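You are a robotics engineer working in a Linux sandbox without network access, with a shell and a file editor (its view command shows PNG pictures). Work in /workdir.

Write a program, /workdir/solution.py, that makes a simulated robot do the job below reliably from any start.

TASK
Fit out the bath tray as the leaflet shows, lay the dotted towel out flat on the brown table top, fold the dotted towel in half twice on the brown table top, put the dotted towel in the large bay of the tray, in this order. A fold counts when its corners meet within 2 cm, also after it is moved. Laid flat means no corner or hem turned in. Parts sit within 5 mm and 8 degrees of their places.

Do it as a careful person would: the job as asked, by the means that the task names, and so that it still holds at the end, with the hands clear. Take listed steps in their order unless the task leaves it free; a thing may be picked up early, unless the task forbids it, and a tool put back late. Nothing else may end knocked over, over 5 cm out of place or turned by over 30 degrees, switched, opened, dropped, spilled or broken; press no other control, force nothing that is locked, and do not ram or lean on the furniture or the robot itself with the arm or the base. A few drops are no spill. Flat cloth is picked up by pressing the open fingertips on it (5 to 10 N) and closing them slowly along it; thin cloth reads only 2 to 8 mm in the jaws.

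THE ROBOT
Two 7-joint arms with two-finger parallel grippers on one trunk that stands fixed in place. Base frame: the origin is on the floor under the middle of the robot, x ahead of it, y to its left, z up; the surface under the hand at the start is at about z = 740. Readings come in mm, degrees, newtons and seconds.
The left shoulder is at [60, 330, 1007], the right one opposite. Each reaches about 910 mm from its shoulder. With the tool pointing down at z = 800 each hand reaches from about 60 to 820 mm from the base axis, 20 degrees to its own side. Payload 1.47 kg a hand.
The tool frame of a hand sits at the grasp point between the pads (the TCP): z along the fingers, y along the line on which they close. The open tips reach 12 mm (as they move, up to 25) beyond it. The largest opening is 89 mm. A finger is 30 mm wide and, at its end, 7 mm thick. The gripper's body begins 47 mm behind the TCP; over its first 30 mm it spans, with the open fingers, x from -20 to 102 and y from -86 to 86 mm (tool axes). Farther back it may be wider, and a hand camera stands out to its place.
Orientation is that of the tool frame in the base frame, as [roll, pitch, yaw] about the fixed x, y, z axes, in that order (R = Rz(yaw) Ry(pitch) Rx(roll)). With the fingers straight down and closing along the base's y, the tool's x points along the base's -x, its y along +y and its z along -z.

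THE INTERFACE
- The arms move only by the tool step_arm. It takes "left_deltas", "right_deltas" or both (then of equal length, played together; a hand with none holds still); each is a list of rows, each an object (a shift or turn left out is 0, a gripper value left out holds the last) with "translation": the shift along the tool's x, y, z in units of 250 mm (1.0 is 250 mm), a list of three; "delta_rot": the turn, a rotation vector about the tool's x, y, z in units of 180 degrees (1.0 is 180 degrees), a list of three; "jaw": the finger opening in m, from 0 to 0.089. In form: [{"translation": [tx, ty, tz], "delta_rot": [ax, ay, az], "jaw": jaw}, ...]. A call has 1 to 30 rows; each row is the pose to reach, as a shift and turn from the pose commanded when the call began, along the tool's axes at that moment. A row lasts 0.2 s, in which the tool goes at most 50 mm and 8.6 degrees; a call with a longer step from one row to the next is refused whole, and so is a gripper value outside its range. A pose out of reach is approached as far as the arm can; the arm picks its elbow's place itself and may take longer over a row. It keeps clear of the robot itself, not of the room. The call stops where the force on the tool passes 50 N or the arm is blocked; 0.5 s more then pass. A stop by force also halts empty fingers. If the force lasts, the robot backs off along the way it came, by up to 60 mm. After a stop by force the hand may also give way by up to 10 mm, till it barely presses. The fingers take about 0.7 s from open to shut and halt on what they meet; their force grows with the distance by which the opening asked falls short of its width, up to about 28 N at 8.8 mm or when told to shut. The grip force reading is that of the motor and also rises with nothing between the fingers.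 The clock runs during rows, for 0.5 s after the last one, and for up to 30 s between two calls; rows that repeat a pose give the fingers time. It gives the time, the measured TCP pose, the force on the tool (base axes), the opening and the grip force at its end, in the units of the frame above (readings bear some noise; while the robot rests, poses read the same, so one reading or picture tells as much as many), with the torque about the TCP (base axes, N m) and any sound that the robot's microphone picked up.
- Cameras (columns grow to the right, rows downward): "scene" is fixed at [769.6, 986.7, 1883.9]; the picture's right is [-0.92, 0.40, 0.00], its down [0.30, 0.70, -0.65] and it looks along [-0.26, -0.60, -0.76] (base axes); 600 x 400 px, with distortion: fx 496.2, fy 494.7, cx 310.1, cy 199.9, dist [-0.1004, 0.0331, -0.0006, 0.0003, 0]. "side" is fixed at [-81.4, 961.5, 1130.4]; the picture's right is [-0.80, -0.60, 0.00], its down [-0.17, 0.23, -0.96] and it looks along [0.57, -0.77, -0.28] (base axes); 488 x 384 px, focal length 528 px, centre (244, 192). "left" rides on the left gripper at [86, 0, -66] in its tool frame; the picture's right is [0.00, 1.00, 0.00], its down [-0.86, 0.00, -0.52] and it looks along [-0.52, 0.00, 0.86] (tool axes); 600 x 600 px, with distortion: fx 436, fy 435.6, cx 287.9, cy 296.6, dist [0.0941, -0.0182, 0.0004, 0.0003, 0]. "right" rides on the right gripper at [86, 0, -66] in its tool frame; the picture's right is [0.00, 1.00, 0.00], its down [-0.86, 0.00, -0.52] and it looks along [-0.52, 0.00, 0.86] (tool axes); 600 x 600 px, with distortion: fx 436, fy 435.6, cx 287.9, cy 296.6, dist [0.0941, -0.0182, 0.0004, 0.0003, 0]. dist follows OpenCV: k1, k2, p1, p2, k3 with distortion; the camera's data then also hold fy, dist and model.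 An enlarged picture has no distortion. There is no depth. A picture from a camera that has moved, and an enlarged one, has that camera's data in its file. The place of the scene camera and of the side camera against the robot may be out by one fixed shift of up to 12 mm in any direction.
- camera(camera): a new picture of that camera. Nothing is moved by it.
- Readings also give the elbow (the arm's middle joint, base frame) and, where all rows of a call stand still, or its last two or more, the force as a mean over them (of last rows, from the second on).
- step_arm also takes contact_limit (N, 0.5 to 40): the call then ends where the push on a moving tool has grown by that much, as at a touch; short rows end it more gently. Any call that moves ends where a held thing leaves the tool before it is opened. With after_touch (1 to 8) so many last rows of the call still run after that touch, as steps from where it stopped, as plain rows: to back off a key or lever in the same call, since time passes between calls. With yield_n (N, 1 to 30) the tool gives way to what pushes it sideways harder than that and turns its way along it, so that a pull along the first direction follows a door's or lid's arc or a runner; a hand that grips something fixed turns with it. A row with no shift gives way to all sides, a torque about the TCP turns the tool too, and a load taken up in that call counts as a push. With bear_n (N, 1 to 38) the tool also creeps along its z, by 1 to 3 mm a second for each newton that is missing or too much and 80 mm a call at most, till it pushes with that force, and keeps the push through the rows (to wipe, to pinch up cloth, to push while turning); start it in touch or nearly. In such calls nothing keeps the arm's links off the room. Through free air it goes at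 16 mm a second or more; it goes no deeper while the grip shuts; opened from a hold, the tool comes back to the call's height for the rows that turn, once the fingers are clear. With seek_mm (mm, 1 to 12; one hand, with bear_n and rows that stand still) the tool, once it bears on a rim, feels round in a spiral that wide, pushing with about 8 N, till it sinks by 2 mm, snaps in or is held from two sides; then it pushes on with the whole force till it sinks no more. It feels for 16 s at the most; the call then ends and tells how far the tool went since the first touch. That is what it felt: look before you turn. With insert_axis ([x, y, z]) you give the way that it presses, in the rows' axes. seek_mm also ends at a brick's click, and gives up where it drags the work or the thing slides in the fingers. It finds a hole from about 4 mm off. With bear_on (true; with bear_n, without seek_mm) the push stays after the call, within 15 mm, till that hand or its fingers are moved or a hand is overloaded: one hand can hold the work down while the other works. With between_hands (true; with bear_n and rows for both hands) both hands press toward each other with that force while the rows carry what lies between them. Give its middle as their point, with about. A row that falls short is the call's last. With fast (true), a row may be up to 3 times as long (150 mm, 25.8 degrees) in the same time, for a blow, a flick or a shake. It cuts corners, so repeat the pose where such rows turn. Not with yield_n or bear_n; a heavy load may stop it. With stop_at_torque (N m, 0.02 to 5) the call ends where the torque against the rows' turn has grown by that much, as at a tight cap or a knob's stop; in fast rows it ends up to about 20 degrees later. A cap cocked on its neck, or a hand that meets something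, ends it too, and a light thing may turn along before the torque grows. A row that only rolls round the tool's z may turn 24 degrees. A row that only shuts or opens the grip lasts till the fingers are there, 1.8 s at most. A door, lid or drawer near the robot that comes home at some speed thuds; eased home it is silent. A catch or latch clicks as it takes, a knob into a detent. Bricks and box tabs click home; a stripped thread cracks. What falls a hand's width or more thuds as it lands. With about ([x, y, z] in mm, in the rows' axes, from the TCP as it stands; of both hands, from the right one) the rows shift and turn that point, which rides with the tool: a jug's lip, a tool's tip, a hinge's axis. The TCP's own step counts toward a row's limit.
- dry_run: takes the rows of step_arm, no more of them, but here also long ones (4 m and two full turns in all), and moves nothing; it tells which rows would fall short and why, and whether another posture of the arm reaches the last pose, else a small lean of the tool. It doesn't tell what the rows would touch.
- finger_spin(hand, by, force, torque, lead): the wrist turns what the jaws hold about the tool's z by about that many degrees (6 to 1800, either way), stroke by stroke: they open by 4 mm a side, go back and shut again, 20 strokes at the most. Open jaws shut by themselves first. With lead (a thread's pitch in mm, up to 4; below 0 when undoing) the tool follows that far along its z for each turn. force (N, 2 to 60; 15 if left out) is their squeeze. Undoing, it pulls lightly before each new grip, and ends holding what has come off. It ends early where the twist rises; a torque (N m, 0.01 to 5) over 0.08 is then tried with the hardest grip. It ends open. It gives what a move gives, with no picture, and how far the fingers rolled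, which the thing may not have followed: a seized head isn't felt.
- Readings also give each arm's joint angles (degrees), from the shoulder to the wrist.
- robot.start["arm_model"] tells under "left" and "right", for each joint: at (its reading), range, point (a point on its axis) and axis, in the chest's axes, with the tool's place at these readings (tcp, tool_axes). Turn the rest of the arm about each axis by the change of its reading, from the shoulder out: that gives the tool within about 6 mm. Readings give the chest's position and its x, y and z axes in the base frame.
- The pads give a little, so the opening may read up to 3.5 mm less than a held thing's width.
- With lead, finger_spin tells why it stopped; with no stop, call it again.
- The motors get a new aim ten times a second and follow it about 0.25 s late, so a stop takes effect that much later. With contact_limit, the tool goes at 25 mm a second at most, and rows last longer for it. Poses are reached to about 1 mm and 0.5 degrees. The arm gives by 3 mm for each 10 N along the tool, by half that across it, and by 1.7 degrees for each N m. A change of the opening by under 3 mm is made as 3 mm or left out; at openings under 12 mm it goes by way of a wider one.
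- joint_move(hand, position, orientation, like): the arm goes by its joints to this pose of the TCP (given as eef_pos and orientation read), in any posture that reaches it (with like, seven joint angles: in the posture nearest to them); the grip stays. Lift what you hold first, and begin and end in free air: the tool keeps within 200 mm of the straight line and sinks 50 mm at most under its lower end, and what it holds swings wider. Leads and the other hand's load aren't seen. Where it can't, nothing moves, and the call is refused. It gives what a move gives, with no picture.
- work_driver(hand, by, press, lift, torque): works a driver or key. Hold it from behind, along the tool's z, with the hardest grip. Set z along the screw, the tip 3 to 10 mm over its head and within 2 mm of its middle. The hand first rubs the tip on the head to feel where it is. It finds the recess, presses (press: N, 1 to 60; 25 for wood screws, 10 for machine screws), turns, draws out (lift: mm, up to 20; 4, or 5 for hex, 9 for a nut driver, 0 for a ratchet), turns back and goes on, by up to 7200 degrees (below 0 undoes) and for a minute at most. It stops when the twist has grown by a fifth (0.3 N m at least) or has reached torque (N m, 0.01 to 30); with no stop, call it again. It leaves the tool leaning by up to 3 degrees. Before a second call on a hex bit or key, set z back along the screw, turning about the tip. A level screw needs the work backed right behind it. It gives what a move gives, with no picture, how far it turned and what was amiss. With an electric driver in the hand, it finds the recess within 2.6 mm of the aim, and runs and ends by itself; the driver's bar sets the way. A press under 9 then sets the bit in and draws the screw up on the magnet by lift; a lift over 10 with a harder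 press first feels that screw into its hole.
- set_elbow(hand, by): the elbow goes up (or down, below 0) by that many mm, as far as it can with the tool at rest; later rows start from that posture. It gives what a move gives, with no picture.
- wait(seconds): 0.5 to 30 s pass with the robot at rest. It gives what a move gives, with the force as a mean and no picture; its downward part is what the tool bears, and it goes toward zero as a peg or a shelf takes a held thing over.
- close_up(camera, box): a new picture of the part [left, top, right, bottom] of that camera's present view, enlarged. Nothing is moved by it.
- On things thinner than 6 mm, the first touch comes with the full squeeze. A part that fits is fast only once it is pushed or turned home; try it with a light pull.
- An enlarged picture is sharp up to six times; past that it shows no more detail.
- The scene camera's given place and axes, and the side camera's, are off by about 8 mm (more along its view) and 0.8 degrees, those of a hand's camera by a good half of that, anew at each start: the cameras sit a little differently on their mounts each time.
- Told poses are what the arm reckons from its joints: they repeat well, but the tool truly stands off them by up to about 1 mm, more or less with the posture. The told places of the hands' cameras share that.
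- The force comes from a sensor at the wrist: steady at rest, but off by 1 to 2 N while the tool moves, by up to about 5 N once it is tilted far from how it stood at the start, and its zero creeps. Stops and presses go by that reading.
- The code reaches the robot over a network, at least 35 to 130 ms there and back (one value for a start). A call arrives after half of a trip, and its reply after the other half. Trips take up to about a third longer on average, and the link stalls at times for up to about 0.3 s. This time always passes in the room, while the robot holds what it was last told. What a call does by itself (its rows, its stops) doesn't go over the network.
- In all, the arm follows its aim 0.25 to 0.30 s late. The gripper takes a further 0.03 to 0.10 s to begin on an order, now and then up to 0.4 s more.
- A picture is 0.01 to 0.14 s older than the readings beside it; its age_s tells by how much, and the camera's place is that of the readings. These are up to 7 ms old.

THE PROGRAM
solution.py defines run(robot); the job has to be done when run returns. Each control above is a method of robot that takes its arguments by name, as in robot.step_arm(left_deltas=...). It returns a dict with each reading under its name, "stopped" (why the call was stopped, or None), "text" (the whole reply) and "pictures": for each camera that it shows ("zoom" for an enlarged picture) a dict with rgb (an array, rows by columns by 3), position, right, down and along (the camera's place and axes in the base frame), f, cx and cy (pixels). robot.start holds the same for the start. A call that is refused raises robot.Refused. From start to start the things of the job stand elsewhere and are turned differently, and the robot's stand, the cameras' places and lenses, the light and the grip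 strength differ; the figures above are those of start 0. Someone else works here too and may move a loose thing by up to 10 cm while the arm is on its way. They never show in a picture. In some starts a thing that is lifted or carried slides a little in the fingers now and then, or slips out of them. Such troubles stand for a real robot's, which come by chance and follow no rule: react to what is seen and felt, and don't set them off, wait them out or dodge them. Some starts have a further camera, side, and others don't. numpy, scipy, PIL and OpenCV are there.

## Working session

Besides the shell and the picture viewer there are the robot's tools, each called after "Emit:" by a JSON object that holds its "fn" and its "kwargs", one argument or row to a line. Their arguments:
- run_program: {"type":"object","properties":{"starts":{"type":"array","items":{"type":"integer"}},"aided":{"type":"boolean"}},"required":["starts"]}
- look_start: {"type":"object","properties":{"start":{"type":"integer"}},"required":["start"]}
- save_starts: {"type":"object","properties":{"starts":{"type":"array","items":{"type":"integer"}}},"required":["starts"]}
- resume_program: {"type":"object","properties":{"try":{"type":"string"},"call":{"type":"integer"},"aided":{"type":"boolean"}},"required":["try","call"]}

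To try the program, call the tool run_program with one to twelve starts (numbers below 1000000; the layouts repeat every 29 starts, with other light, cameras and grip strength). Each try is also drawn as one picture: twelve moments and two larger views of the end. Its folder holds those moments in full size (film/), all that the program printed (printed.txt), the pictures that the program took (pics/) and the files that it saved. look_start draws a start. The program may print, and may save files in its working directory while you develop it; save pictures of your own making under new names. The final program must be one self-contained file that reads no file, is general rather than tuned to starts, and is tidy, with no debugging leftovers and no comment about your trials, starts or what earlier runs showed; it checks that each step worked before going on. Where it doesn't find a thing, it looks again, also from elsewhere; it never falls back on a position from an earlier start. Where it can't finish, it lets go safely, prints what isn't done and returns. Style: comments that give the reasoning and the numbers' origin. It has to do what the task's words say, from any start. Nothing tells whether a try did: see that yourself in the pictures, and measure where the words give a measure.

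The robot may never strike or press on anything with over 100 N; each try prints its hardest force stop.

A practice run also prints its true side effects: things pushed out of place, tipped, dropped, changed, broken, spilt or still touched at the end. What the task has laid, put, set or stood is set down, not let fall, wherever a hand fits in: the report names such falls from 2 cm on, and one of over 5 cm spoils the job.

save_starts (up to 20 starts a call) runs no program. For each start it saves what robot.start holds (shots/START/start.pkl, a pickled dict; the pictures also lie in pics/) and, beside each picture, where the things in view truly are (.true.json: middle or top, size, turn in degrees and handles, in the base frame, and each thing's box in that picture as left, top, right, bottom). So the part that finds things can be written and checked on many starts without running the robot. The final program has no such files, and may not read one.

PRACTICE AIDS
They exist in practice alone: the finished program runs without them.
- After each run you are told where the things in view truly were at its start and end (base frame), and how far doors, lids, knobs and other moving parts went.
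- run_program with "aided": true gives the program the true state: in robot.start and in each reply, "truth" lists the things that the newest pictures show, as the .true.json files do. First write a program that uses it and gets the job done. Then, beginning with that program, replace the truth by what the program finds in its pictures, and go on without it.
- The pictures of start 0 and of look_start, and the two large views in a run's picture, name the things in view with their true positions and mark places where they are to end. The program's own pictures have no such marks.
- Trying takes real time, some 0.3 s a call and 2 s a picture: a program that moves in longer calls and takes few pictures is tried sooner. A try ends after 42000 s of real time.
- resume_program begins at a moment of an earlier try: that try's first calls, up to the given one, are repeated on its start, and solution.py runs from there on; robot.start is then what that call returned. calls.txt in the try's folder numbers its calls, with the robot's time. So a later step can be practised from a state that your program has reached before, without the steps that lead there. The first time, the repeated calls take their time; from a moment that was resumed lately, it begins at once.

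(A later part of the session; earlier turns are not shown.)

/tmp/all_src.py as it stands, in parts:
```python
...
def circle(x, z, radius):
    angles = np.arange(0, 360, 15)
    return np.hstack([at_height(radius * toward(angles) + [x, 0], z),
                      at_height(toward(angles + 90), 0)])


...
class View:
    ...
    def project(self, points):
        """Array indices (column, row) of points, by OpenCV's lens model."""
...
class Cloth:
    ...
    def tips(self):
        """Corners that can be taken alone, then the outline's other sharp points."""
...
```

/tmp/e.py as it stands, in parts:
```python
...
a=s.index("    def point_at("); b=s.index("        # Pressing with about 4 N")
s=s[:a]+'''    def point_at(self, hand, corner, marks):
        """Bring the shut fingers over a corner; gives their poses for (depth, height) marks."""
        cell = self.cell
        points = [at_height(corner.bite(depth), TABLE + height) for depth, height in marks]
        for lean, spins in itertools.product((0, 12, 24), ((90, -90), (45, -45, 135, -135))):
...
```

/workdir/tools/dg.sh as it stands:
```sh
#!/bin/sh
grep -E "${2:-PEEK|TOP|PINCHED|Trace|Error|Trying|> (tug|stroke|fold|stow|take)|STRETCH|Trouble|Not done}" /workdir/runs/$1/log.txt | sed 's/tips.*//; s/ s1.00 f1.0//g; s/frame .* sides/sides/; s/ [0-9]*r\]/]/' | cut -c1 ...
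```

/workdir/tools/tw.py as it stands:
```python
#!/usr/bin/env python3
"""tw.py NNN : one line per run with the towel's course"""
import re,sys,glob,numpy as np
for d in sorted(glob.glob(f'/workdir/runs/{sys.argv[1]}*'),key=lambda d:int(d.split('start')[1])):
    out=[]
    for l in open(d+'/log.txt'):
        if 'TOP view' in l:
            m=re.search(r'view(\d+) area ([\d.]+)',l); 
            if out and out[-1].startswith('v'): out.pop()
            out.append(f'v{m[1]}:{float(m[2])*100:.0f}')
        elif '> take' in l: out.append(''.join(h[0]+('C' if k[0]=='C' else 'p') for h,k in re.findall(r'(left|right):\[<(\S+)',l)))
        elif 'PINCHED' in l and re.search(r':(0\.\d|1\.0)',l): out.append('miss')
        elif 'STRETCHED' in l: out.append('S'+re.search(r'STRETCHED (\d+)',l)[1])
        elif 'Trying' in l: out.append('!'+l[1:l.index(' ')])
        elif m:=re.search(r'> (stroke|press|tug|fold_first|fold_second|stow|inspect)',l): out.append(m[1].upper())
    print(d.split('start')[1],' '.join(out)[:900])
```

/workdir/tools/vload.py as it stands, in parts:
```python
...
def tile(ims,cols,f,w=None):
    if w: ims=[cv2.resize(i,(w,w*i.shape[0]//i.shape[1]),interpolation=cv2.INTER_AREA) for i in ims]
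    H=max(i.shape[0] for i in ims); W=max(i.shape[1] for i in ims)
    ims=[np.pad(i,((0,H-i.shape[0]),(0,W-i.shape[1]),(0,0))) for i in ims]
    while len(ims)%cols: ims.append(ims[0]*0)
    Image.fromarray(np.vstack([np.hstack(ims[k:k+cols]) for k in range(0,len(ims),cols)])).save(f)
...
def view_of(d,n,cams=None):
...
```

```bash
cd /workdir; for s in 100 115; do echo == $s; tools/dg.sh 027_start$s "PEEK|TOP|Trace|Error|> (tug|stroke|fold|stow|press_out)|STRETCH|Trouble|Not done|stopped: .*force" | cut -c1-170 | tail -22; done; cat tools/ctops.py tools/cc.py tools/vs.py tools/vload.py
```

```text
== 100
[284 588s] > stroke {left:<pt 744,220 a-133>}
[290 601s] TOP view57 area 1.025 [[761,-179,750],[445,-195,749],[431,214,741],[749,225,759]] open 1.0 top 759.0  sides [319,324,409,417] blunt [0,1,3,2] 
[290 601s] > press_out {right:<pt 442,-193 a47>,left:<pt 435,216 a-43>}
[297 613s]   . stopped: stopped in row 8 (right hand): the force on the tool changed by as much as was asked; the 
[298 615s]   . stopped: stopped in row 8 (left hand): the force on the tool changed by as much as was asked; the c
[301 621s]   . stopped: stopped in row 3 (right hand): the force on the tool passed its limit at 63 N (the reading
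[301 621s] > press_out {right:<pt 761,-187 a137>,left:<pt 758,230 a-133>}
[308 632s]   . stopped: stopped in row 8 (right hand): the force on the tool changed by as much as was asked; the 
[309 635s]   . stopped: stopped in row 8 (left hand): the force on the tool changed by as much as was asked; the c
[315 650s] TOP view62 area 1.016 [[778,-187,742],[465,-198,747],[444,204,741],[757,221,745]] open 0.99 top 751.0  sides [317,315,400,414] blunt [3,3,2,1] 
[315 650s] > fold_first <<run_path>.Cloth object at 0x7f89e4f8a830>
[322 665s]   . stopped: stopped in row 8 (right hand): the force on the tool changed by as much as was asked; the 
[323 667s]   . stopped: stopped in row 8 (left hand): the force on the tool changed by as much as was asked; the c
[327 682s] > fold_second
[330 688s] TOP view65 area 0.488 [[583,-264,744],[583,-252,741],[598,146,743],[607,142,743]] open 0.48 top 769.0  sides [141,155,404,415] blunt [5,2,3,4] 
[336 702s]   . stopped: stopped in row 8 (right hand): the force on the tool changed by as much as was asked; the 
[344 719s] PEEK laid [[587,-25,741],[578,-23,743],[582,-1,741],[586,2,746]] open 0.22 top 783.0 
[345 723s] > stow
[348 730s] TOP view69 area 0.264 [[587,-25,741],[579,-24,744],[582,-3,741],[587,0,745]] open 0.25 top 774.0  sides [159,165,204,207] blunt [0,5,3,3] 
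[356 744s]   . stopped: stopped in row 7 (right hand): the force on the tool changed by as much as was asked; the 
[362 758s] PEEK laid [[686,-539,747],[682,-538,757],[684,-532,757],[676,-520,755]] open 0.21 top 793.0 
[365 766s] TOP view74 area 0.265 [[684,-538,747],[680,-537,757],[682,-531,757],[674,-519,755]] open 0.25 top 779.0  sides [207,202,166,169] blunt [1,8,2,2] 
== 115
[438 924s]   . stopped: stopped in row 6 (right hand): the force on the tool changed by as much as was asked; the 
[438 924s] STRETCHED 330.7 {left:2.9,right:2.3}
[444 944s] TOP view88 area 1.031 [[750,-110,741],[430,-108,744],[428,304,741],[746,304,742]] open 1.0 top 749.0  sides [319,320,412,412] blunt [2,0,1,2] 
[444 944s] > press_out {right:<pt 431,-107 a45>,left:<pt 430,304 a-45>}
[451 958s]   . stopped: stopped in row 8 (right hand): the force on the tool changed by as much as was asked; the 
[452 960s]   . stopped: stopped in row 8 (left hand): the force on the tool changed by as much as was asked; the c
[455 970s] > press_out {right:<pt 750,-109 a135>,left:<pt 749,304 a-135>}
[462 983s]   . stopped: stopped in row 8 (right hand): the force on the tool changed by as much as was asked; the 
[463 986s]   . stopped: stopped in row 8 (left hand): the force on the tool changed by as much as was asked; the c
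[469 1002s] TOP view93 area 1.023 [[749,-99,741],[433,-107,745],[428,305,741],[744,308,743]] open 1.0 top 750.0  sides [310,321,411,407] blunt [1,0,1,4] 
[469 1002s] > fold_first <<run_path>.Cloth object at 0x7f5904c851d0>
[476 1016s]   . stopped: stopped in row 8 (right hand): the force on the tool changed by as much as was asked; the 
[477 1019s]   . stopped: stopped in row 8 (left hand): the force on the tool changed by as much as was asked; the c
[481 1034s] > fold_second
[484 1041s] TOP view96 area 0.517 [[608,-99,741],[587,-116,741],[605,298,741],[587,310,743]] open 0.5 top 757.0  sides [160,160,412,429] blunt [4,7,19,14] 
[490 1056s]   . stopped: stopped in row 8 (right hand): the force on the tool changed by as much as was asked; the 
[498 1077s] PEEK laid [[603,124,741],[554,116,741],[591,132,744],[573,146,741]] open 0.23 top 781.0 
[499 1081s] > stow
[502 1088s] TOP view100 area 0.266 [[603,124,741],[554,115,741],[591,130,743],[573,144,741]] open 0.26 top 763.0  sides [157,176,202,217] blunt [1,3,2,26] 
[510 1106s]   . stopped: stopped in row 8 (right hand): the force on the tool changed by as much as was asked; the 
[516 1120s] PEEK laid [[667,-416,747],[692,-395,747],[689,-392,751],[687,-380,752]] open 0.23 top 784.0 
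[519 1129s] TOP view105 area 0.291 [[665,-416,747],[691,-395,747],[688,-392,751],[685,-380,752]] open 0.27 top 768.0  sides [219,209,171,188] blunt [2,12,23,2] 
#!/usr/bin/env python3
"""ctops.py out cellw cols run starts... : the overviews with the tips found, one row per start"""
exec(open('/workdir/tools/cview.py').read())
out,w,cols,run=sys.argv[1],int(sys.argv[2]),int(sys.argv[3]),sys.argv[4]; ims=[]
for s in sys.argv[5:]:
    d=f'{run}_start{s}'; L=re.findall(r'TOP (\S+) view(\d+)',open(f'/workdir/runs/{d}/log.txt').read())
    L=[l for l in L if re.match(os.environ.get('TAG','.'),l[0])][int(os.environ.get('FROM',0)):]
    row=[cloth_im(view_of(d,int(n)),R={'fold1':200,'fold2':130,'stowed':150}.get(t,250),w=w,label=f'{s} {t} v{n}',show=False) for t,n in (L if 'PACK' in os.environ else L[:cols])]
    ims+=row+[np.zeros((w,w,3),np.uint8)]*(0 if 'PACK' in os.environ else cols-len(row))
tile(ims,cols,out)
#!/usr/bin/env python3
"""cc.py w run n n n [run n ...]: per view one row: whole towel + crops of its four own corners"""
exec(open('/workdir/tools/vload.py').read())
W=int(sys.argv[1]); ims=[]
for t in sys.argv[2:]:
    if 'start' in t: d=t; continue
    v=view_of(d,int(t)); rgb=v.rgb.astype(np.uint8); C=np.array(v.raw['dotted towel']['own_corners'],float); P=v.project(C)
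    m=v.project(np.array([v.raw['dotted towel']['centre']],float))[0]
    im=cv2.resize(cv2.getRectSubPix(rgb,(460,460),tuple(map(float,m))),(W,W),interpolation=cv2.INTER_AREA); cv2.putText(im,f'{d[9:]} v{t}',(3,14),0,.5,(0,255,0),1); ims.append(im)
    for k,p in enumerate(P):
        im=cv2.resize(cv2.getRectSubPix(rgb,(80,80),tuple(map(float,p))),(W,W),interpolation=cv2.INTER_CUBIC); cv2.circle(im,(W//2,W//2),2,(255,0,0),-1); cv2.putText(im,f'c{k} z{C[k,2]-740:.0f}',(3,14),0,.5,(0,255,0),1); ims.append(im)
tile(ims,5,'/tmp/v/a.png')
#!/usr/bin/env python3
"""vs.py cols w run n n n [run n n ...] : raw hand views"""
exec(open('/workdir/tools/vload.py').read())
os.system("rm -f /tmp/v/a.png"); ims=[]; a,b=(int(k) for k in os.environ.get('CROP','60,500').split(','))
for t in sys.argv[3:]:
    if 'start' in t: d=t; continue
    v=view_of(d,int(t)); im=v.rgb.astype(np.uint8)[a:b,300-(b-a)//2:300+(b-a)//2].copy(); cv2.putText(im,f'{d[9:]} v{t} {v.s["hand"][0]}',(5,20),0,.6,(0,255,0),2); ims.append(im)
tile(ims,int(sys.argv[1]),'/tmp/v/a.png',int(sys.argv[2]))
import pickle,glob,time,sys,os
src=''.join(open(f).read() for f in sorted(glob.glob('/workdir/src/[a-y]_*.py')))
open('/tmp/all_src.py','w').write(src)
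exec(compile(src,'/tmp/all_src.py','exec'))
from PIL import Image
NAMES={'bottle stand':STAND,'blue soap dish':DISH,'yuzu soap':SOAP,'small body wash bottle':GREEN,'small conditioner bottle':PLAIN,'small shampoo bottle':ORANGE,'cypress bath tray':TRAY}
def true_things(truth):
    return {NAMES[t['name']]:Thing(NAMES[t['name']],t['centre'],turn(UP*(t['yaw']+90))) for t in truth if t['name'] in NAMES}
def load(d):
    S=[s for s in pickle.load(open(d+'/shots.pkl','rb')) if any(s['pic'].get('dist',[0]))]
    cams={h:Camera() for h in SIDE}; V=[]; T={}; raw={}
    for s in S:
        v=View(s['pic'],cams[s['hand']],s['pos'],s['rot'],s['w']); v.tag=s['tag']; V.append(v)
        if v.camera.table_tones is None: v.camera.table_tones=np.median(tones(v.rgb[:360]).reshape(-1,3),0)
        T.update(true_things(s['truth'])); raw.update({t['name']:t for t in s['truth']})
    return V,T,raw
def draw(view,things,scale=1):
    im=cv2.resize(view.rgb.astype(np.uint8),None,fx=scale,fy=scale,interpolation=cv2.INTER_CUBIC)
    cs,_=cv2.findContours(view.open_sight,cv2.RETR_LIST,cv2.CHAIN_APPROX_NONE)
    cv2.drawContours(im,[c*scale for c in cs],-1,(255,0,255),1)
    for t in things:
        for p in view.project(t.world(visible_edges(view,t)[:,:3])):
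            cv2.circle(im,tuple(int(round(k)) for k in (p+.5)*scale-.5),1,(255,0,0),-1)
    return im
def tile(ims,cols,f,w=None):
    if w: ims=[cv2.resize(i,(w,w*i.shape[0]//i.shape[1]),interpolation=cv2.INTER_AREA) for i in ims]
    H=max(i.shape[0] for i in ims); W=max(i.shape[1] for i in ims)
    ims=[np.pad(i,((0,H-i.shape[0]),(0,W-i.shape[1]),(0,0))) for i in ims]
    while len(ims)%cols: ims.append(ims[0]*0)
    Image.fromarray(np.vstack([np.hstack(ims[k:k+cols]) for k in range(0,len(ims),cols)])).save(f)
BY={k.name:k for k in NAMES.values()}
def view_of(d,n,cams=None):
    s=pickle.load(open(f'/workdir/runs/{d}/views/{n}.pkl','rb'))
    pic=dict(s['pic']); pic['rgb']=cv2.imdecode(pic['rgb'],1)
    if cams is None: c=Camera(); c.mount=s['mount']
    else: c=cams[s['hand']]
    c.table_tones=s['tones']
    v=View(pic,c,s['pos'],s['rot'],s['w']); v.s=s; v.number=n
    v.things={BY[k]:Thing(BY[k],*t) for k,t in s['things'].items()}
    v.true=true_things(s['truth'] or []); v.raw={t['name']:t for t in s['truth'] or []}
    v.loads={h:Thing(BY[t[0]],s['pos']+s['rot']@t[1],s['rot']@t[2]) for h,t in s['loads'].items() if h==s['hand']}
    return v
np.set_printoptions(precision=2,suppress=True,linewidth=200)
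```

```bash
cd /workdir; cat > tools/dg.sh <<'E'
#!/bin/sh
# dg.sh RUN [extra regex]
sed -n '/ROOM/,$p' /workdir/runs/$1/log.txt | grep -E "PEEK|TOP|Trace|Error|Trying|> (tug|stroke|fold|stow|press_out)|STRETCH|Trouble|Not done|passed its limit|blocked${2:+|$2}" | sed 's/tips.*//; s/ s1.00 f1.0//g; s/frame .* sides/sides/; s/ [0-9]*r\]/]/; s/<<run_path.*//' | cut -c1-170
E
cat > tools/fv.py <<'E'
#!/usr/bin/env python3
"""fv.py cols w R run n n [run n ..]: rectified top views round the towel (x up, y left), true corners marked"""
exec(open('/workdir/tools/vload.py').read())
cols,W,R=map(int,sys.argv[1:4]); ims=[]
for t in sys.argv[4:]:
    if 'start' in t: d=t; continue
    if t[0]=='R': R=int(t[1:]); continue
    v=view_of(d,int(t)); tw=v.raw.get('dotted towel'); c=np.array(tw['centre'][:2]) if tw else np.array([float(k) for k in os.environ['C'].split(',')])
    g=np.linspace(R,-R,W); X,Y=np.meshgrid(g+c[0],g+c[1],indexing='ij'); z=float(os.environ.get('Z',745))
    P=v.project(np.stack([X.ravel(),Y.ravel(),np.full(W*W,z)],1)).reshape(W,W,2).astype(np.float32)
    im=cv2.remap(v.rgb.astype(np.uint8),P[...,0],P[...,1],cv2.INTER_CUBIC)
    if tw:
        for k,p in enumerate(tw['own_corners']):
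            q=(int((c[1]+R-p[1])/(2*R)*W),int((c[0]+R-p[0])/(2*R)*W)); cv2.circle(im,q,2,(255,0,0),-1); cv2.putText(im,str(k),(q[0]+3,q[1]-3),0,.4,(255,0,0),1)
    cv2.putText(im,f'{d[9:]} v{t}',(3,14),0,.5,(0,255,0),1); ims.append(im)
tile(ims,cols,'/tmp/v/a.png')
E
python3 tools/fv.py 4 380 240 027_start87 72 75 R140 79 84 027_start92 R240 69 72 R140 77 82 027_start100 R240 62 65 R140 69 74 027_start115 R240 93 96 R140 100 105
```

```text
(no output)
```

View /tmp/v/a.png

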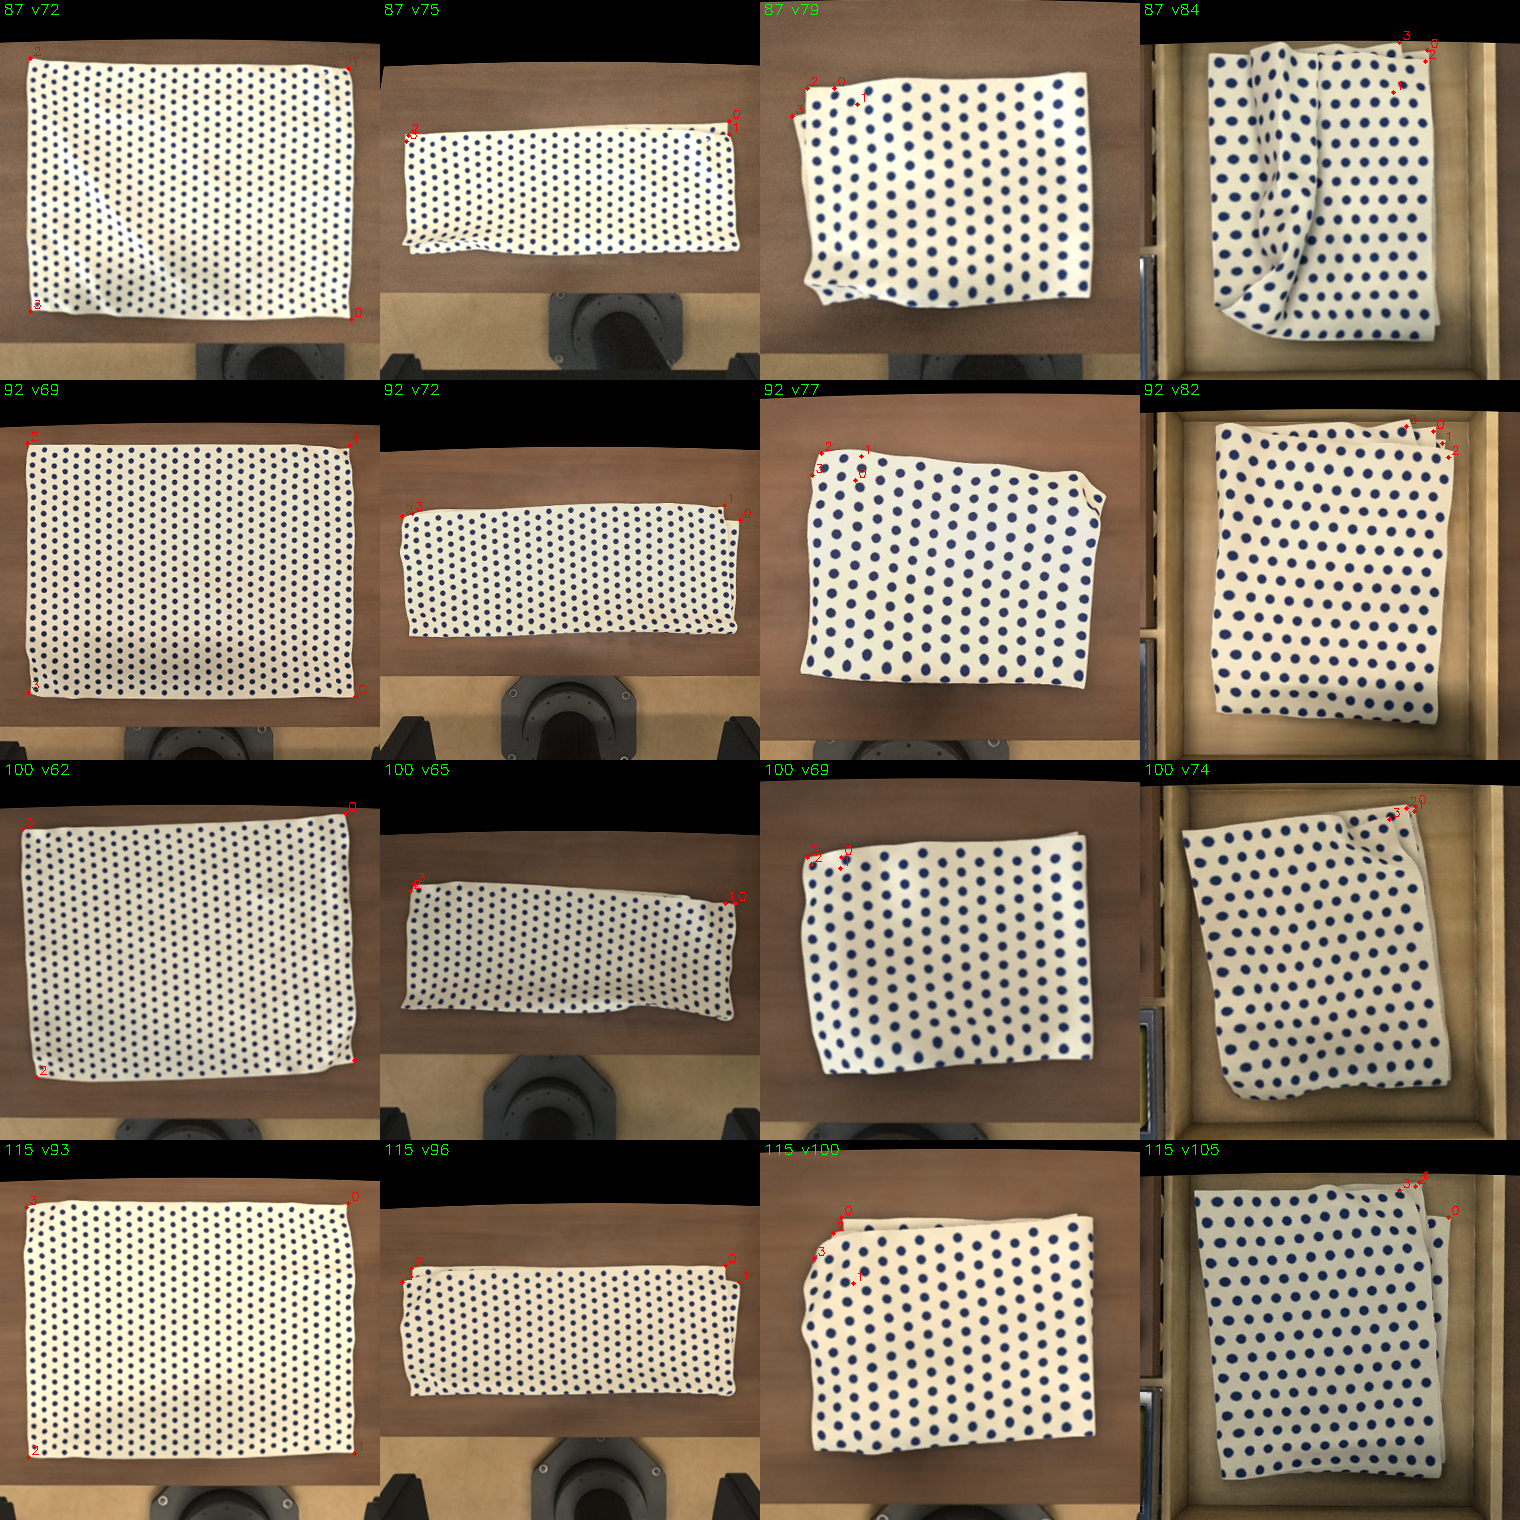

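```bash
cd /workdir
for s in 87 92 100 115; do grep -E "PINCHED" runs/027_start$s/log.txt | tail -3 | tr '\n' ' '; echo; done; python3 - <<'E'
exec(open('/workdir/tools/vload.py').read())
ims=[]
for s,n in ((87,82),(92,80),(100,72),(115,103)):
    for k in (0,1):
        v=view_of(f'027_start{s}',n+k); im=v.rgb.astype(np.uint8)[200:600,100:500].copy(); cv2.putText(im,f'{s} v{n+k}',(5,20),0,.6,(0,255,0),2); ims.append(im)
tile(ims,4,'/tmp/v/a.png',350)
E
python3 tools/tw.py 027
```

```text
[362 834s 4296r] PINCHED {right:11.9,left:3.7} [375 870s 4557r] PINCHED {right:3.7} [395 915s 4911r] PINCHED {right:3.7} 
[369 852s 4979r] PINCHED {right:0.0} [376 871s 5139r] PINCHED {right:3.2} [396 919s 5431r] PINCHED {right:9.9} 
[325 674s 3310r] PINCHED {right:3.1,left:2.4} [338 709s 3528r] PINCHED {right:3.8} [358 748s 3839r] PINCHED {right:8.0} 
[479 1026s 5721r] PINCHED {right:2.3,left:2.9} [492 1067s 5955r] PINCHED {right:3.2} [512 1110s 6251r] PINCHED {right:10.1} 
87 !86 !162 !164 !166 !168 !170 !227 !229 !231 !233 !235 v53:22 lCrp !250 v56:24 lprp !268 v59:42 lCrp S398 v62:61 rC S399 v64:60 lC S312 v66:100 STROKE v67:101 PRESS PRESS v72:101 FOLD_FIRST rplp FOLD_SECOND v75:50 rp STOW v79:27 rp INSPECT v84:28
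89 !91 !157 !159 !161 !163 !165 !193 !195 !197 !199 !201 v44:24 lprp S396 v47:53 lCrp S315 v51:60 lprp S272 v54:30 lprp S358 v59:35 lprp S301 v64:69 lprp S389 v67:45 lprp S274 v70:42 lprp S349 v74:50 lprp S399 v78:50 lCrp S295 !394 v82:59 lprp miss !416 v86:67 lprp S275 v91:58 lCrp S229 !457 v94:46 lCrC S373 v97:48 lp S235
90 !41 !65 !89 !113 !137 !161 v71:22 lprp S395 !233 v74:32 lprC S333 !253 v77:46 lCrp S391 !273 v80:12 !277 v81:24 !280 v82:26 !283 v83:25 !286 v84:25 !290 v85:25 !294 v86:23 !297 v87:26 !300 v88:24 !304 v89:25 !308 v90:23 !311 v91:26 !314 v92:24 !317 v93:25 !320 v94:23 !323 v95:25 !326 v96:24 !329 v97:25 !332 v98:24 !335 v99:25 !338 v100:24 !341
92 !31 !37 !82 !84 !86 !88 !90 !195 v49:22 lCrp S400 v52:53 rC S352 v55:44 lprC S399 v58:27 lp S399 v60:38 lC S338 v62:100 STROKE v63:102 PRESS PRESS v68:100 TUG v69:101 FOLD_FIRST rplp FOLD_SECOND v72:52 rp miss STOW v77:26 rp INSPECT v82:30
96 !62 !155 !157 !159 !161 !163 v48:23 lprC !226 v50:23 lprC S283 v55:45 lCrp S400 v58:52 rC miss S339 v62:70 lprC S336 v66:66 lCrC S399 v69:44 lC S321 v71:99 STROKE v72:102 PRESS PRESS v77:92 lprC S267 v80:39 lprp S330 v84:51 lCrp S302 v88:68 lCrp S321 v92:80 lprp S381 v95:72 lCrp S370 v98:62 rp
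97 !136 !162 !188 !214 !240 !266 v98:24 lCrp !327 v99:24 lCrp !330 v100:24 lCrp !333 v101:24 lprp !341 v104:24 lCrp !345 v105:24 lp v107:42 lprp S363 v112:65 lprC S373 v115:48 lC S338 v118:90 lprC S302 v122:76 lprC S228 v125:40 lprp S330 v129:47 lCrp S259 v132:55 lprp S319 v136:74 lCrp miss S362 v141:50 lprp miss miss !562 v146:48 lprp S208
100 !35 !156 !158 !160 !162 !164 v44:21 lCrp S351 v49:37 lCrp S359 v53:78 lCrC S346 v56:101 STROKE v57:102 PRESS PRESS v62:102 FOLD_FIRST rplp FOLD_SECOND v65:49 rp STOW v69:26 rp INSPECT v74:26
103 !112 !114 !116 !118 !120 !176 !178 !180 !182 !184 v41:23 lprp S399 v44:55 lprC S313 v48:36 lprp S304 v52:34 lprp S399 v56:29 lprp S389 v59:24 lprp S388 v62:25 lprp S391 v65:31 lCrp S170 v68:31 lprp S299 v72:61 lprp S313 v76:46 lprp S329 v80:45 lprp S349 v84:45 lprp S327 v88:46 lprp S381 v91:49 lp
106 !126 !128 !130 !132 !134 !136 !194 !196 !198 !200 !202 v43:24 lprp S368 v46:39 lp S399 v48:46 rC S357 v52:40 lprC S332 v56:43 lprC S370 v59:28 lp S394 v61:41 lC S314 v63:101 STROKE v64:102 STROKE v65:102 PRESS PRESS v70:96 lprp S302 v75:95 lCrC S358 v78:100 STROKE v79:102 STROKE v80:103 PRESS PRESS v85:98 lprp S284 v90:94 lCrp S398 v93:50 rp !475 v94:53 lprp
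109 !39 !144 !146 !148 !150 !152 v40:23 lprp S399 v43:44 rC miss miss miss !235 v47:48 lCrC S325 v51:65 lCrp S351 v57:57 lCrC S319 v61:43 lCrp S400 v64:42 rC S326 v67:40 lprp S316 v71:38 lprp S387 v74:39 lprC S294 v79:35 lprC S233 v82:34 lprp S367 v85:58 lprp S369 v88:52 lprp S289 v91:94 STROKE STROKE v92:100 STROKE
114 !143 !169 !195 !221 !247 !273 !279 !286 v109:20 lCrp !360 v112:18 lp v114:33 lprC S302 v119:32 lprC S309 v123:37 lCrC S288 v127:86 lprC S280 v131:84 lprC S251 v134:61 lCrC S366 v137:61 lC S307 v139:99 STROKE v140:101 STROKE v141:101 PRESS PRESS v146:100 lprp S330 v149:100 STROKE v150:101 PRESS PRESS v155:99 STROKE !600 v156:99 lprC S320
115 !63 !99 !101 !103 !105 !170 !227 v55:24 lprp S384 v58:45 lC !285 v60:32 lCrp S274 v63:33 lprp S307 v68:77 lCrp S398 v71:45 rC S347 v73:100 STROKE v74:102 PRESS PRESS v79:98 STROKE v80:99 PRESS PRESS v85:100 lprp S330 v88:103 PRESS PRESS v93:102 FOLD_FIRST rplp FOLD_SECOND v96:52 rp STOW v100:27 rp INSPECT v105:29
```

View /tmp/v/a.png

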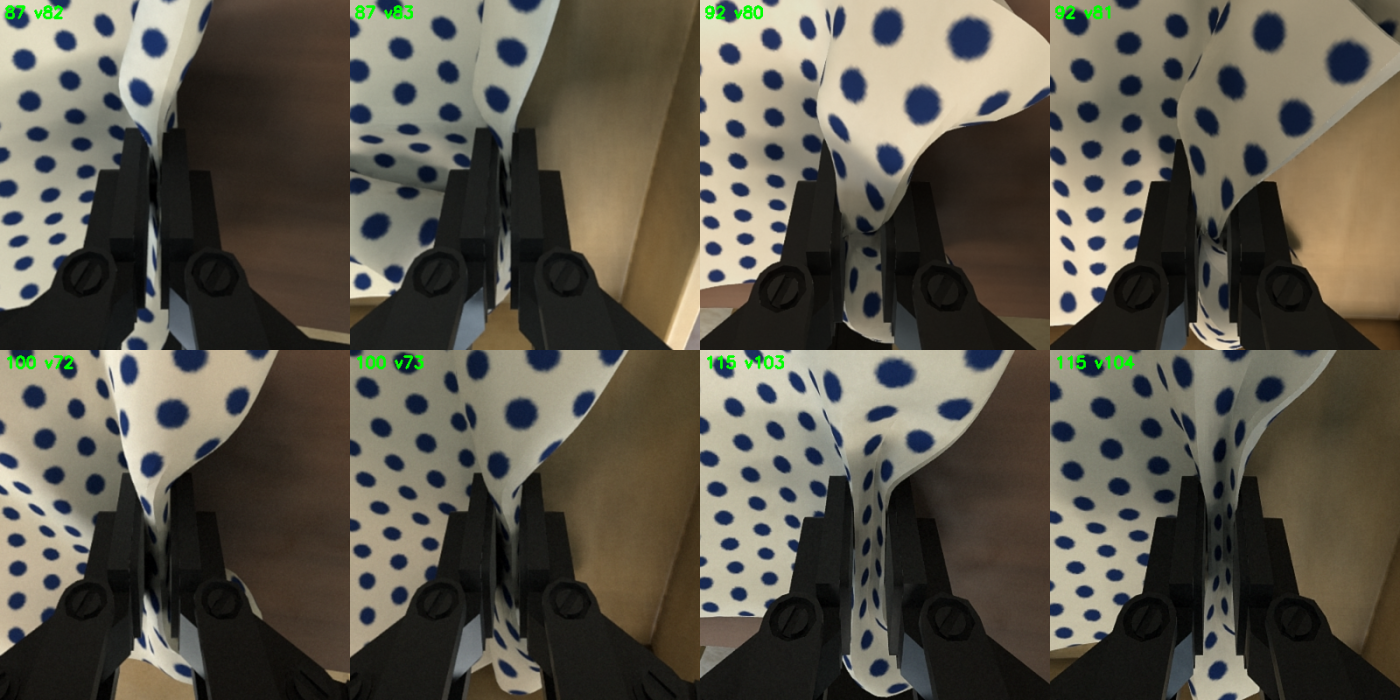

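View /workdir/start0/pics/000_scene.png

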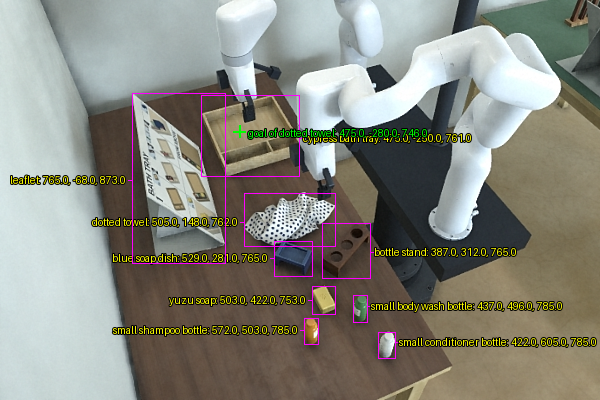

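```bash
cd /workdir; python3 tools/fv.py 7 225 290 027_start103 41 44 48 52 56 59 62 65 68 72 76 80 84 88 027_start89 44 47 51 54 59 64 67 70 74 78 82 86 91 94 027_start109 40 43 47 51 57 61 64 67 71 74 79 82 85 88
```

```text
(no output)
```

View /tmp/v/a.png

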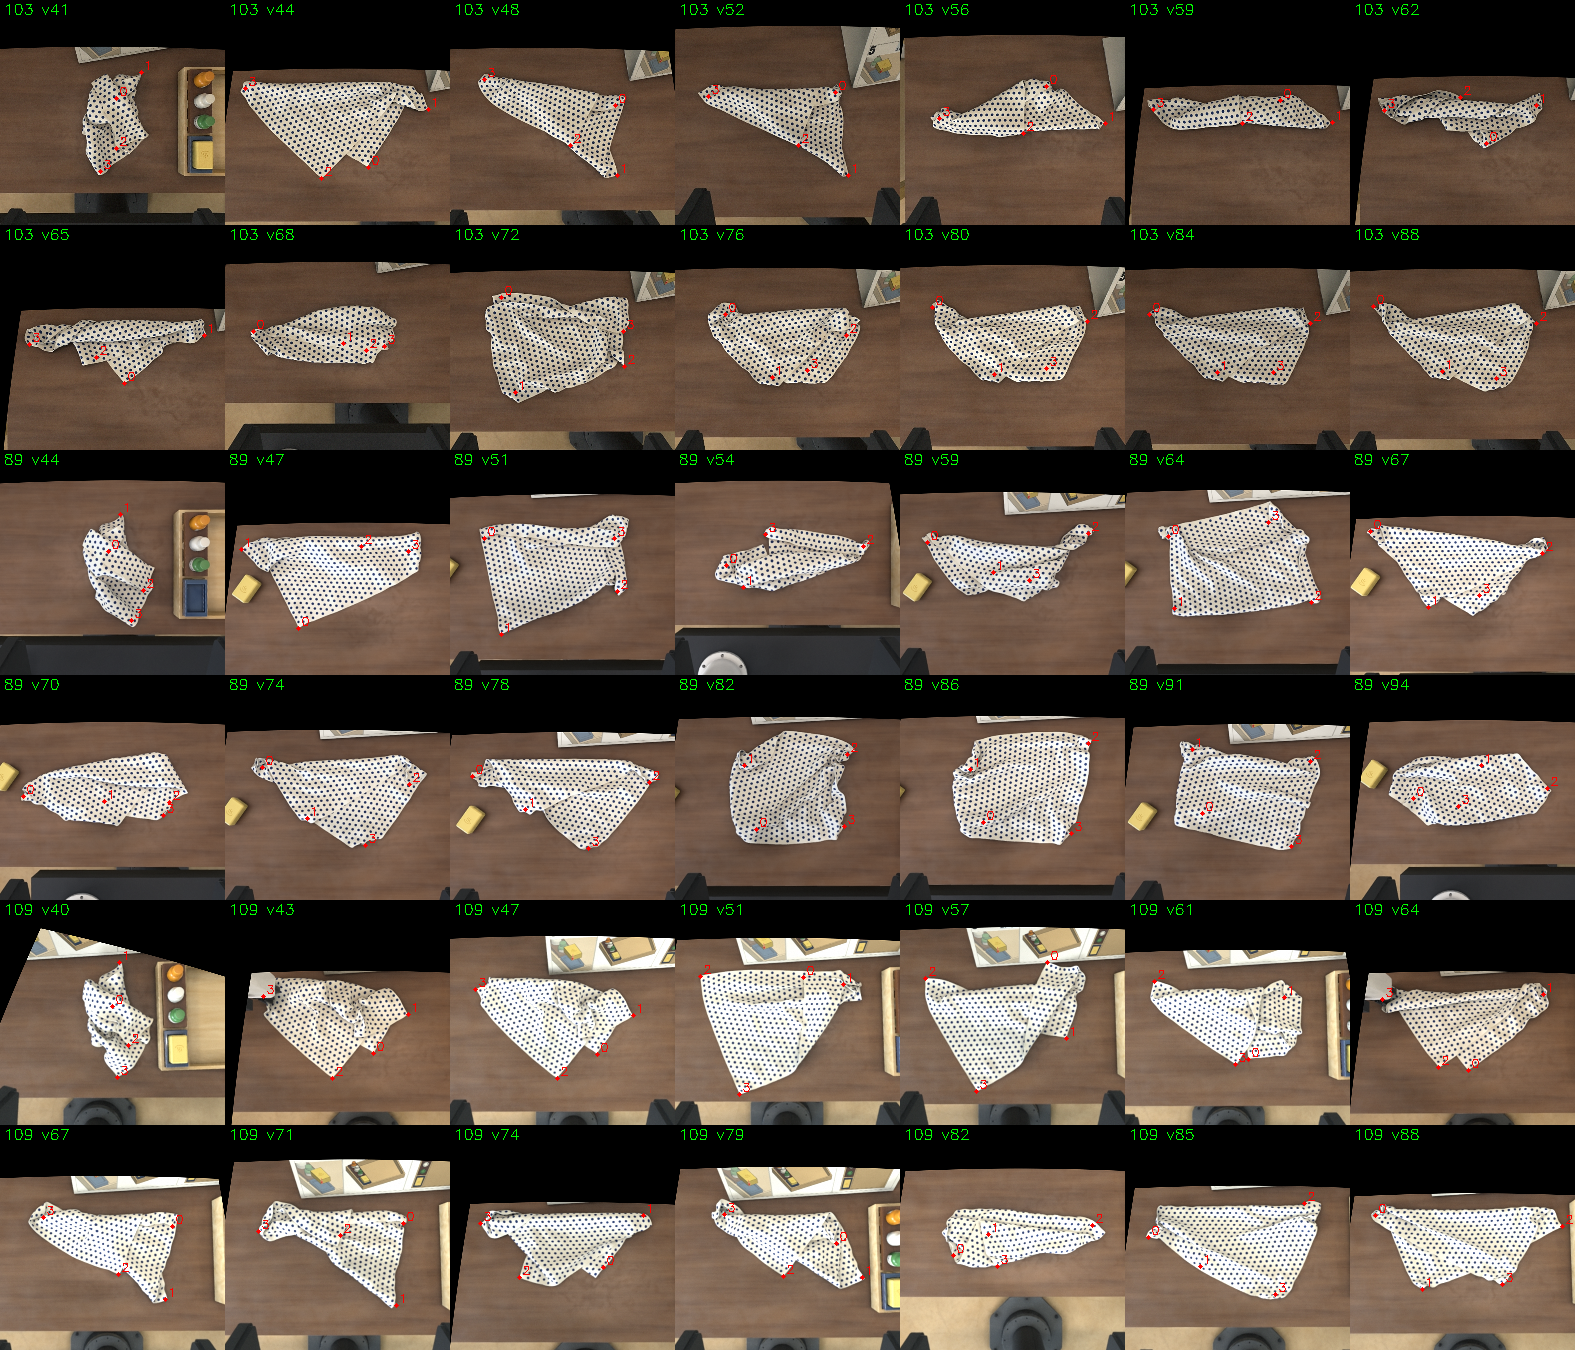

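```bash
cd /workdir; ls runs | grep -E "^01[0-5]" | tr '\n' ' '; for d in runs/012_start*; do echo -n "${d##*/} "; grep -oE "TOP \S+ view[0-9]+" $d/log.txt | sed 's/.*view//' | head -4 | tr '\n' ' '; echo; done > /tmp/l.txt; cat /tmp/l.txt; python3 tools/fv.py 8 200 290 $(cat /tmp/l.txt)
```

```text
010_start0 010_start10 010_start2 010_start20 010_start22 010_start24 010_start26 010_start7 011_start0 011_start1 011_start10 011_start2 011_start20 011_start22 011_start24 011_start26 011_start3 011_start4 011_start7 011_start9 012_start11 012_start12 012_start13 012_start15 012_start18 012_start19 012_start25 012_start27 012_start28 012_start5 012_start6 012_start8 013_start18 014_start25 015_start18 012_start11 4 10 13 18 
012_start12 4 9 13 17 
012_start13 4 9 13 18 
012_start15 4 9 13 17 
012_start18 4 9 13 18 
012_start19 4 7 13 19 
012_start25 4 9 16 20 
012_start27 4 11 16 20 
012_start28 4 10 14 19 
012_start5 4 9 11 16 
012_start6 4 10 14 19 
012_start8 4 9 14 19 
```

View /tmp/v/a.png

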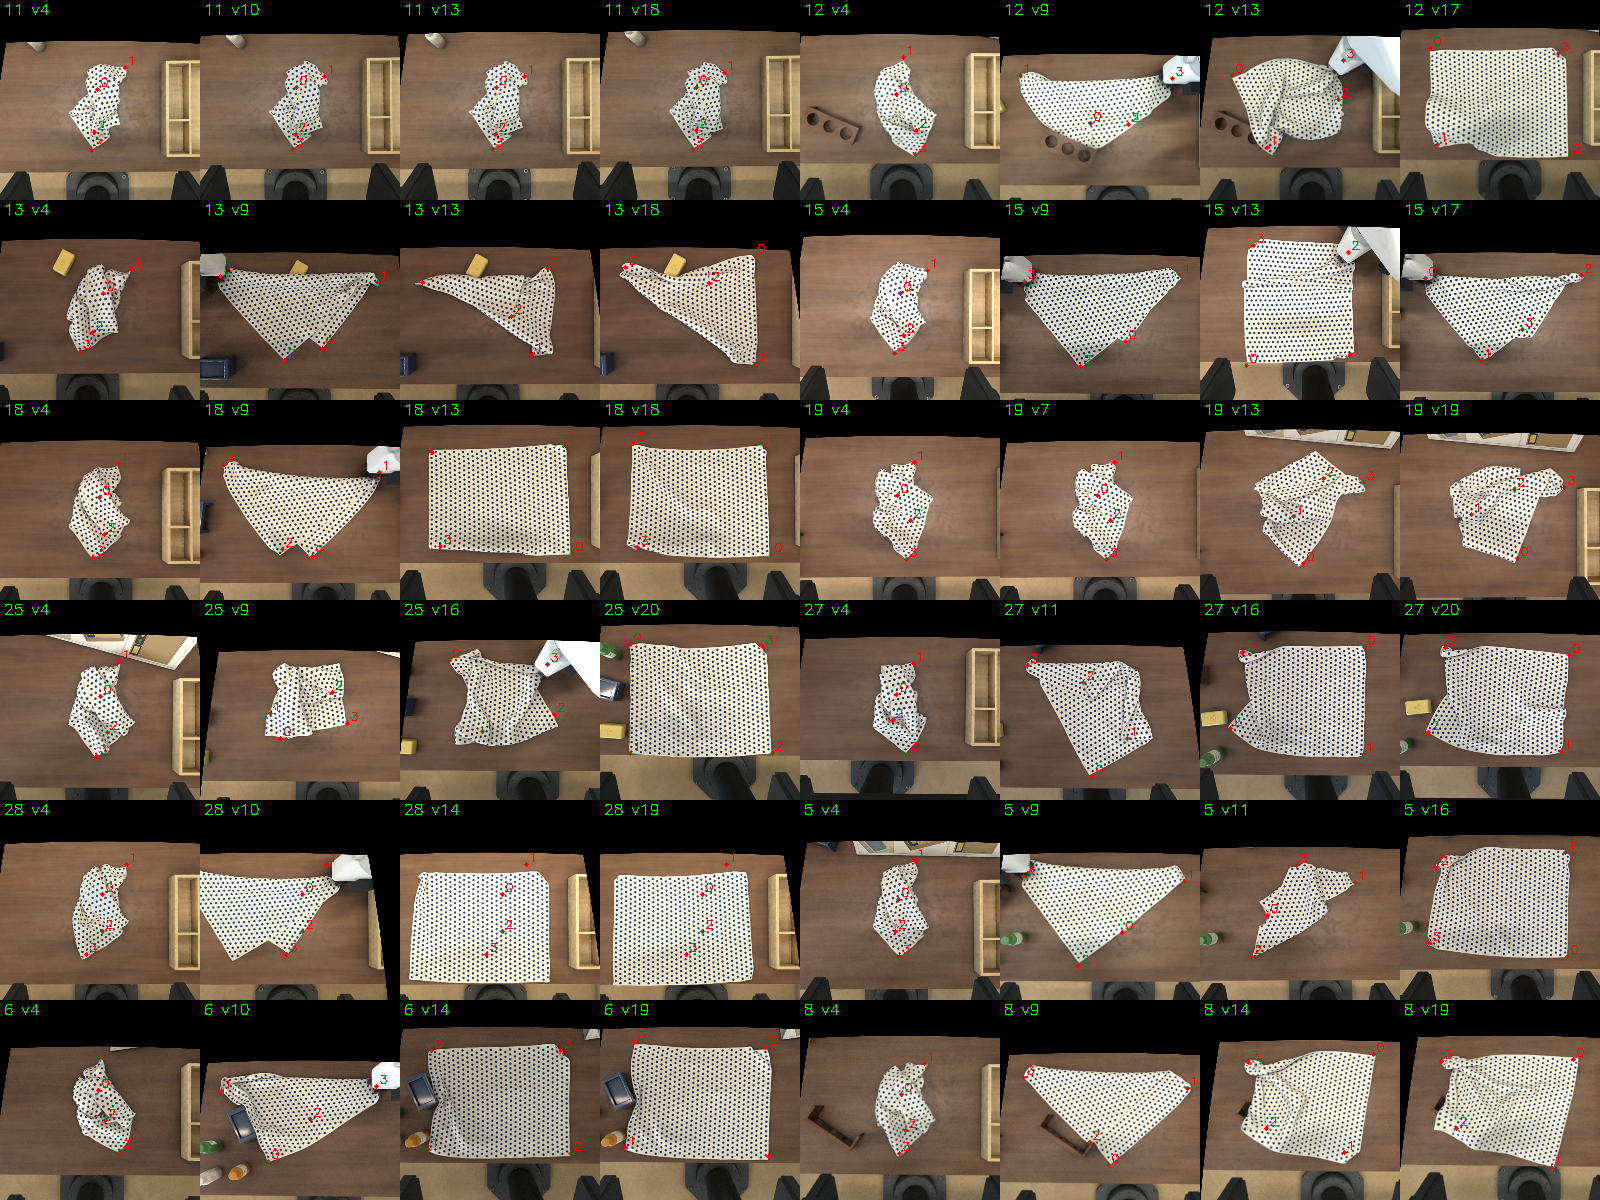

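```bash
cd /workdir; python3 - <<'E'
exec(open('/workdir/tools/vload.py').read())
L=[(f'012_start{s}',4) for s in (11,12,13,15,18,19,25,27,28,5,6,8)]+[(f'027_start{s}',n) for s,n in ((87,53),(89,44),(90,71),(92,49),(96,48),(97,98),(100,44),(103,41),(106,43),(109,40),(114,109),(115,55))]
ims=[];W=250;R=170
for d,n in L:
    v=view_of(d,n); tw=v.raw['dotted towel']; c=np.array(tw['centre'][:2]); C=np.array(tw['own_corners'],float)
    m=v.project(np.array([[*c,760]]))[0]; S=290
    im=cv2.resize(cv2.getRectSubPix(v.rgb.astype(np.uint8),(200,S),tuple(map(float,m))),None,fx=1,fy=1)
    for k,p in enumerate(v.project(C)):
        q=tuple(int(x) for x in p-m+[100,S/2]); cv2.circle(im,q,2,(255,0,0),-1); cv2.putText(im,f'{k}:{C[k,2]-740:.0f}',(q[0]+3,q[1]-3),0,.4,(255,0,0),1)
    cv2.putText(im,d[9:],(3,14),0,.5,(0,255,0),1); ims.append(im)
tile(ims,8,'/tmp/v/a.png')
E
```

```text
(no output)
```

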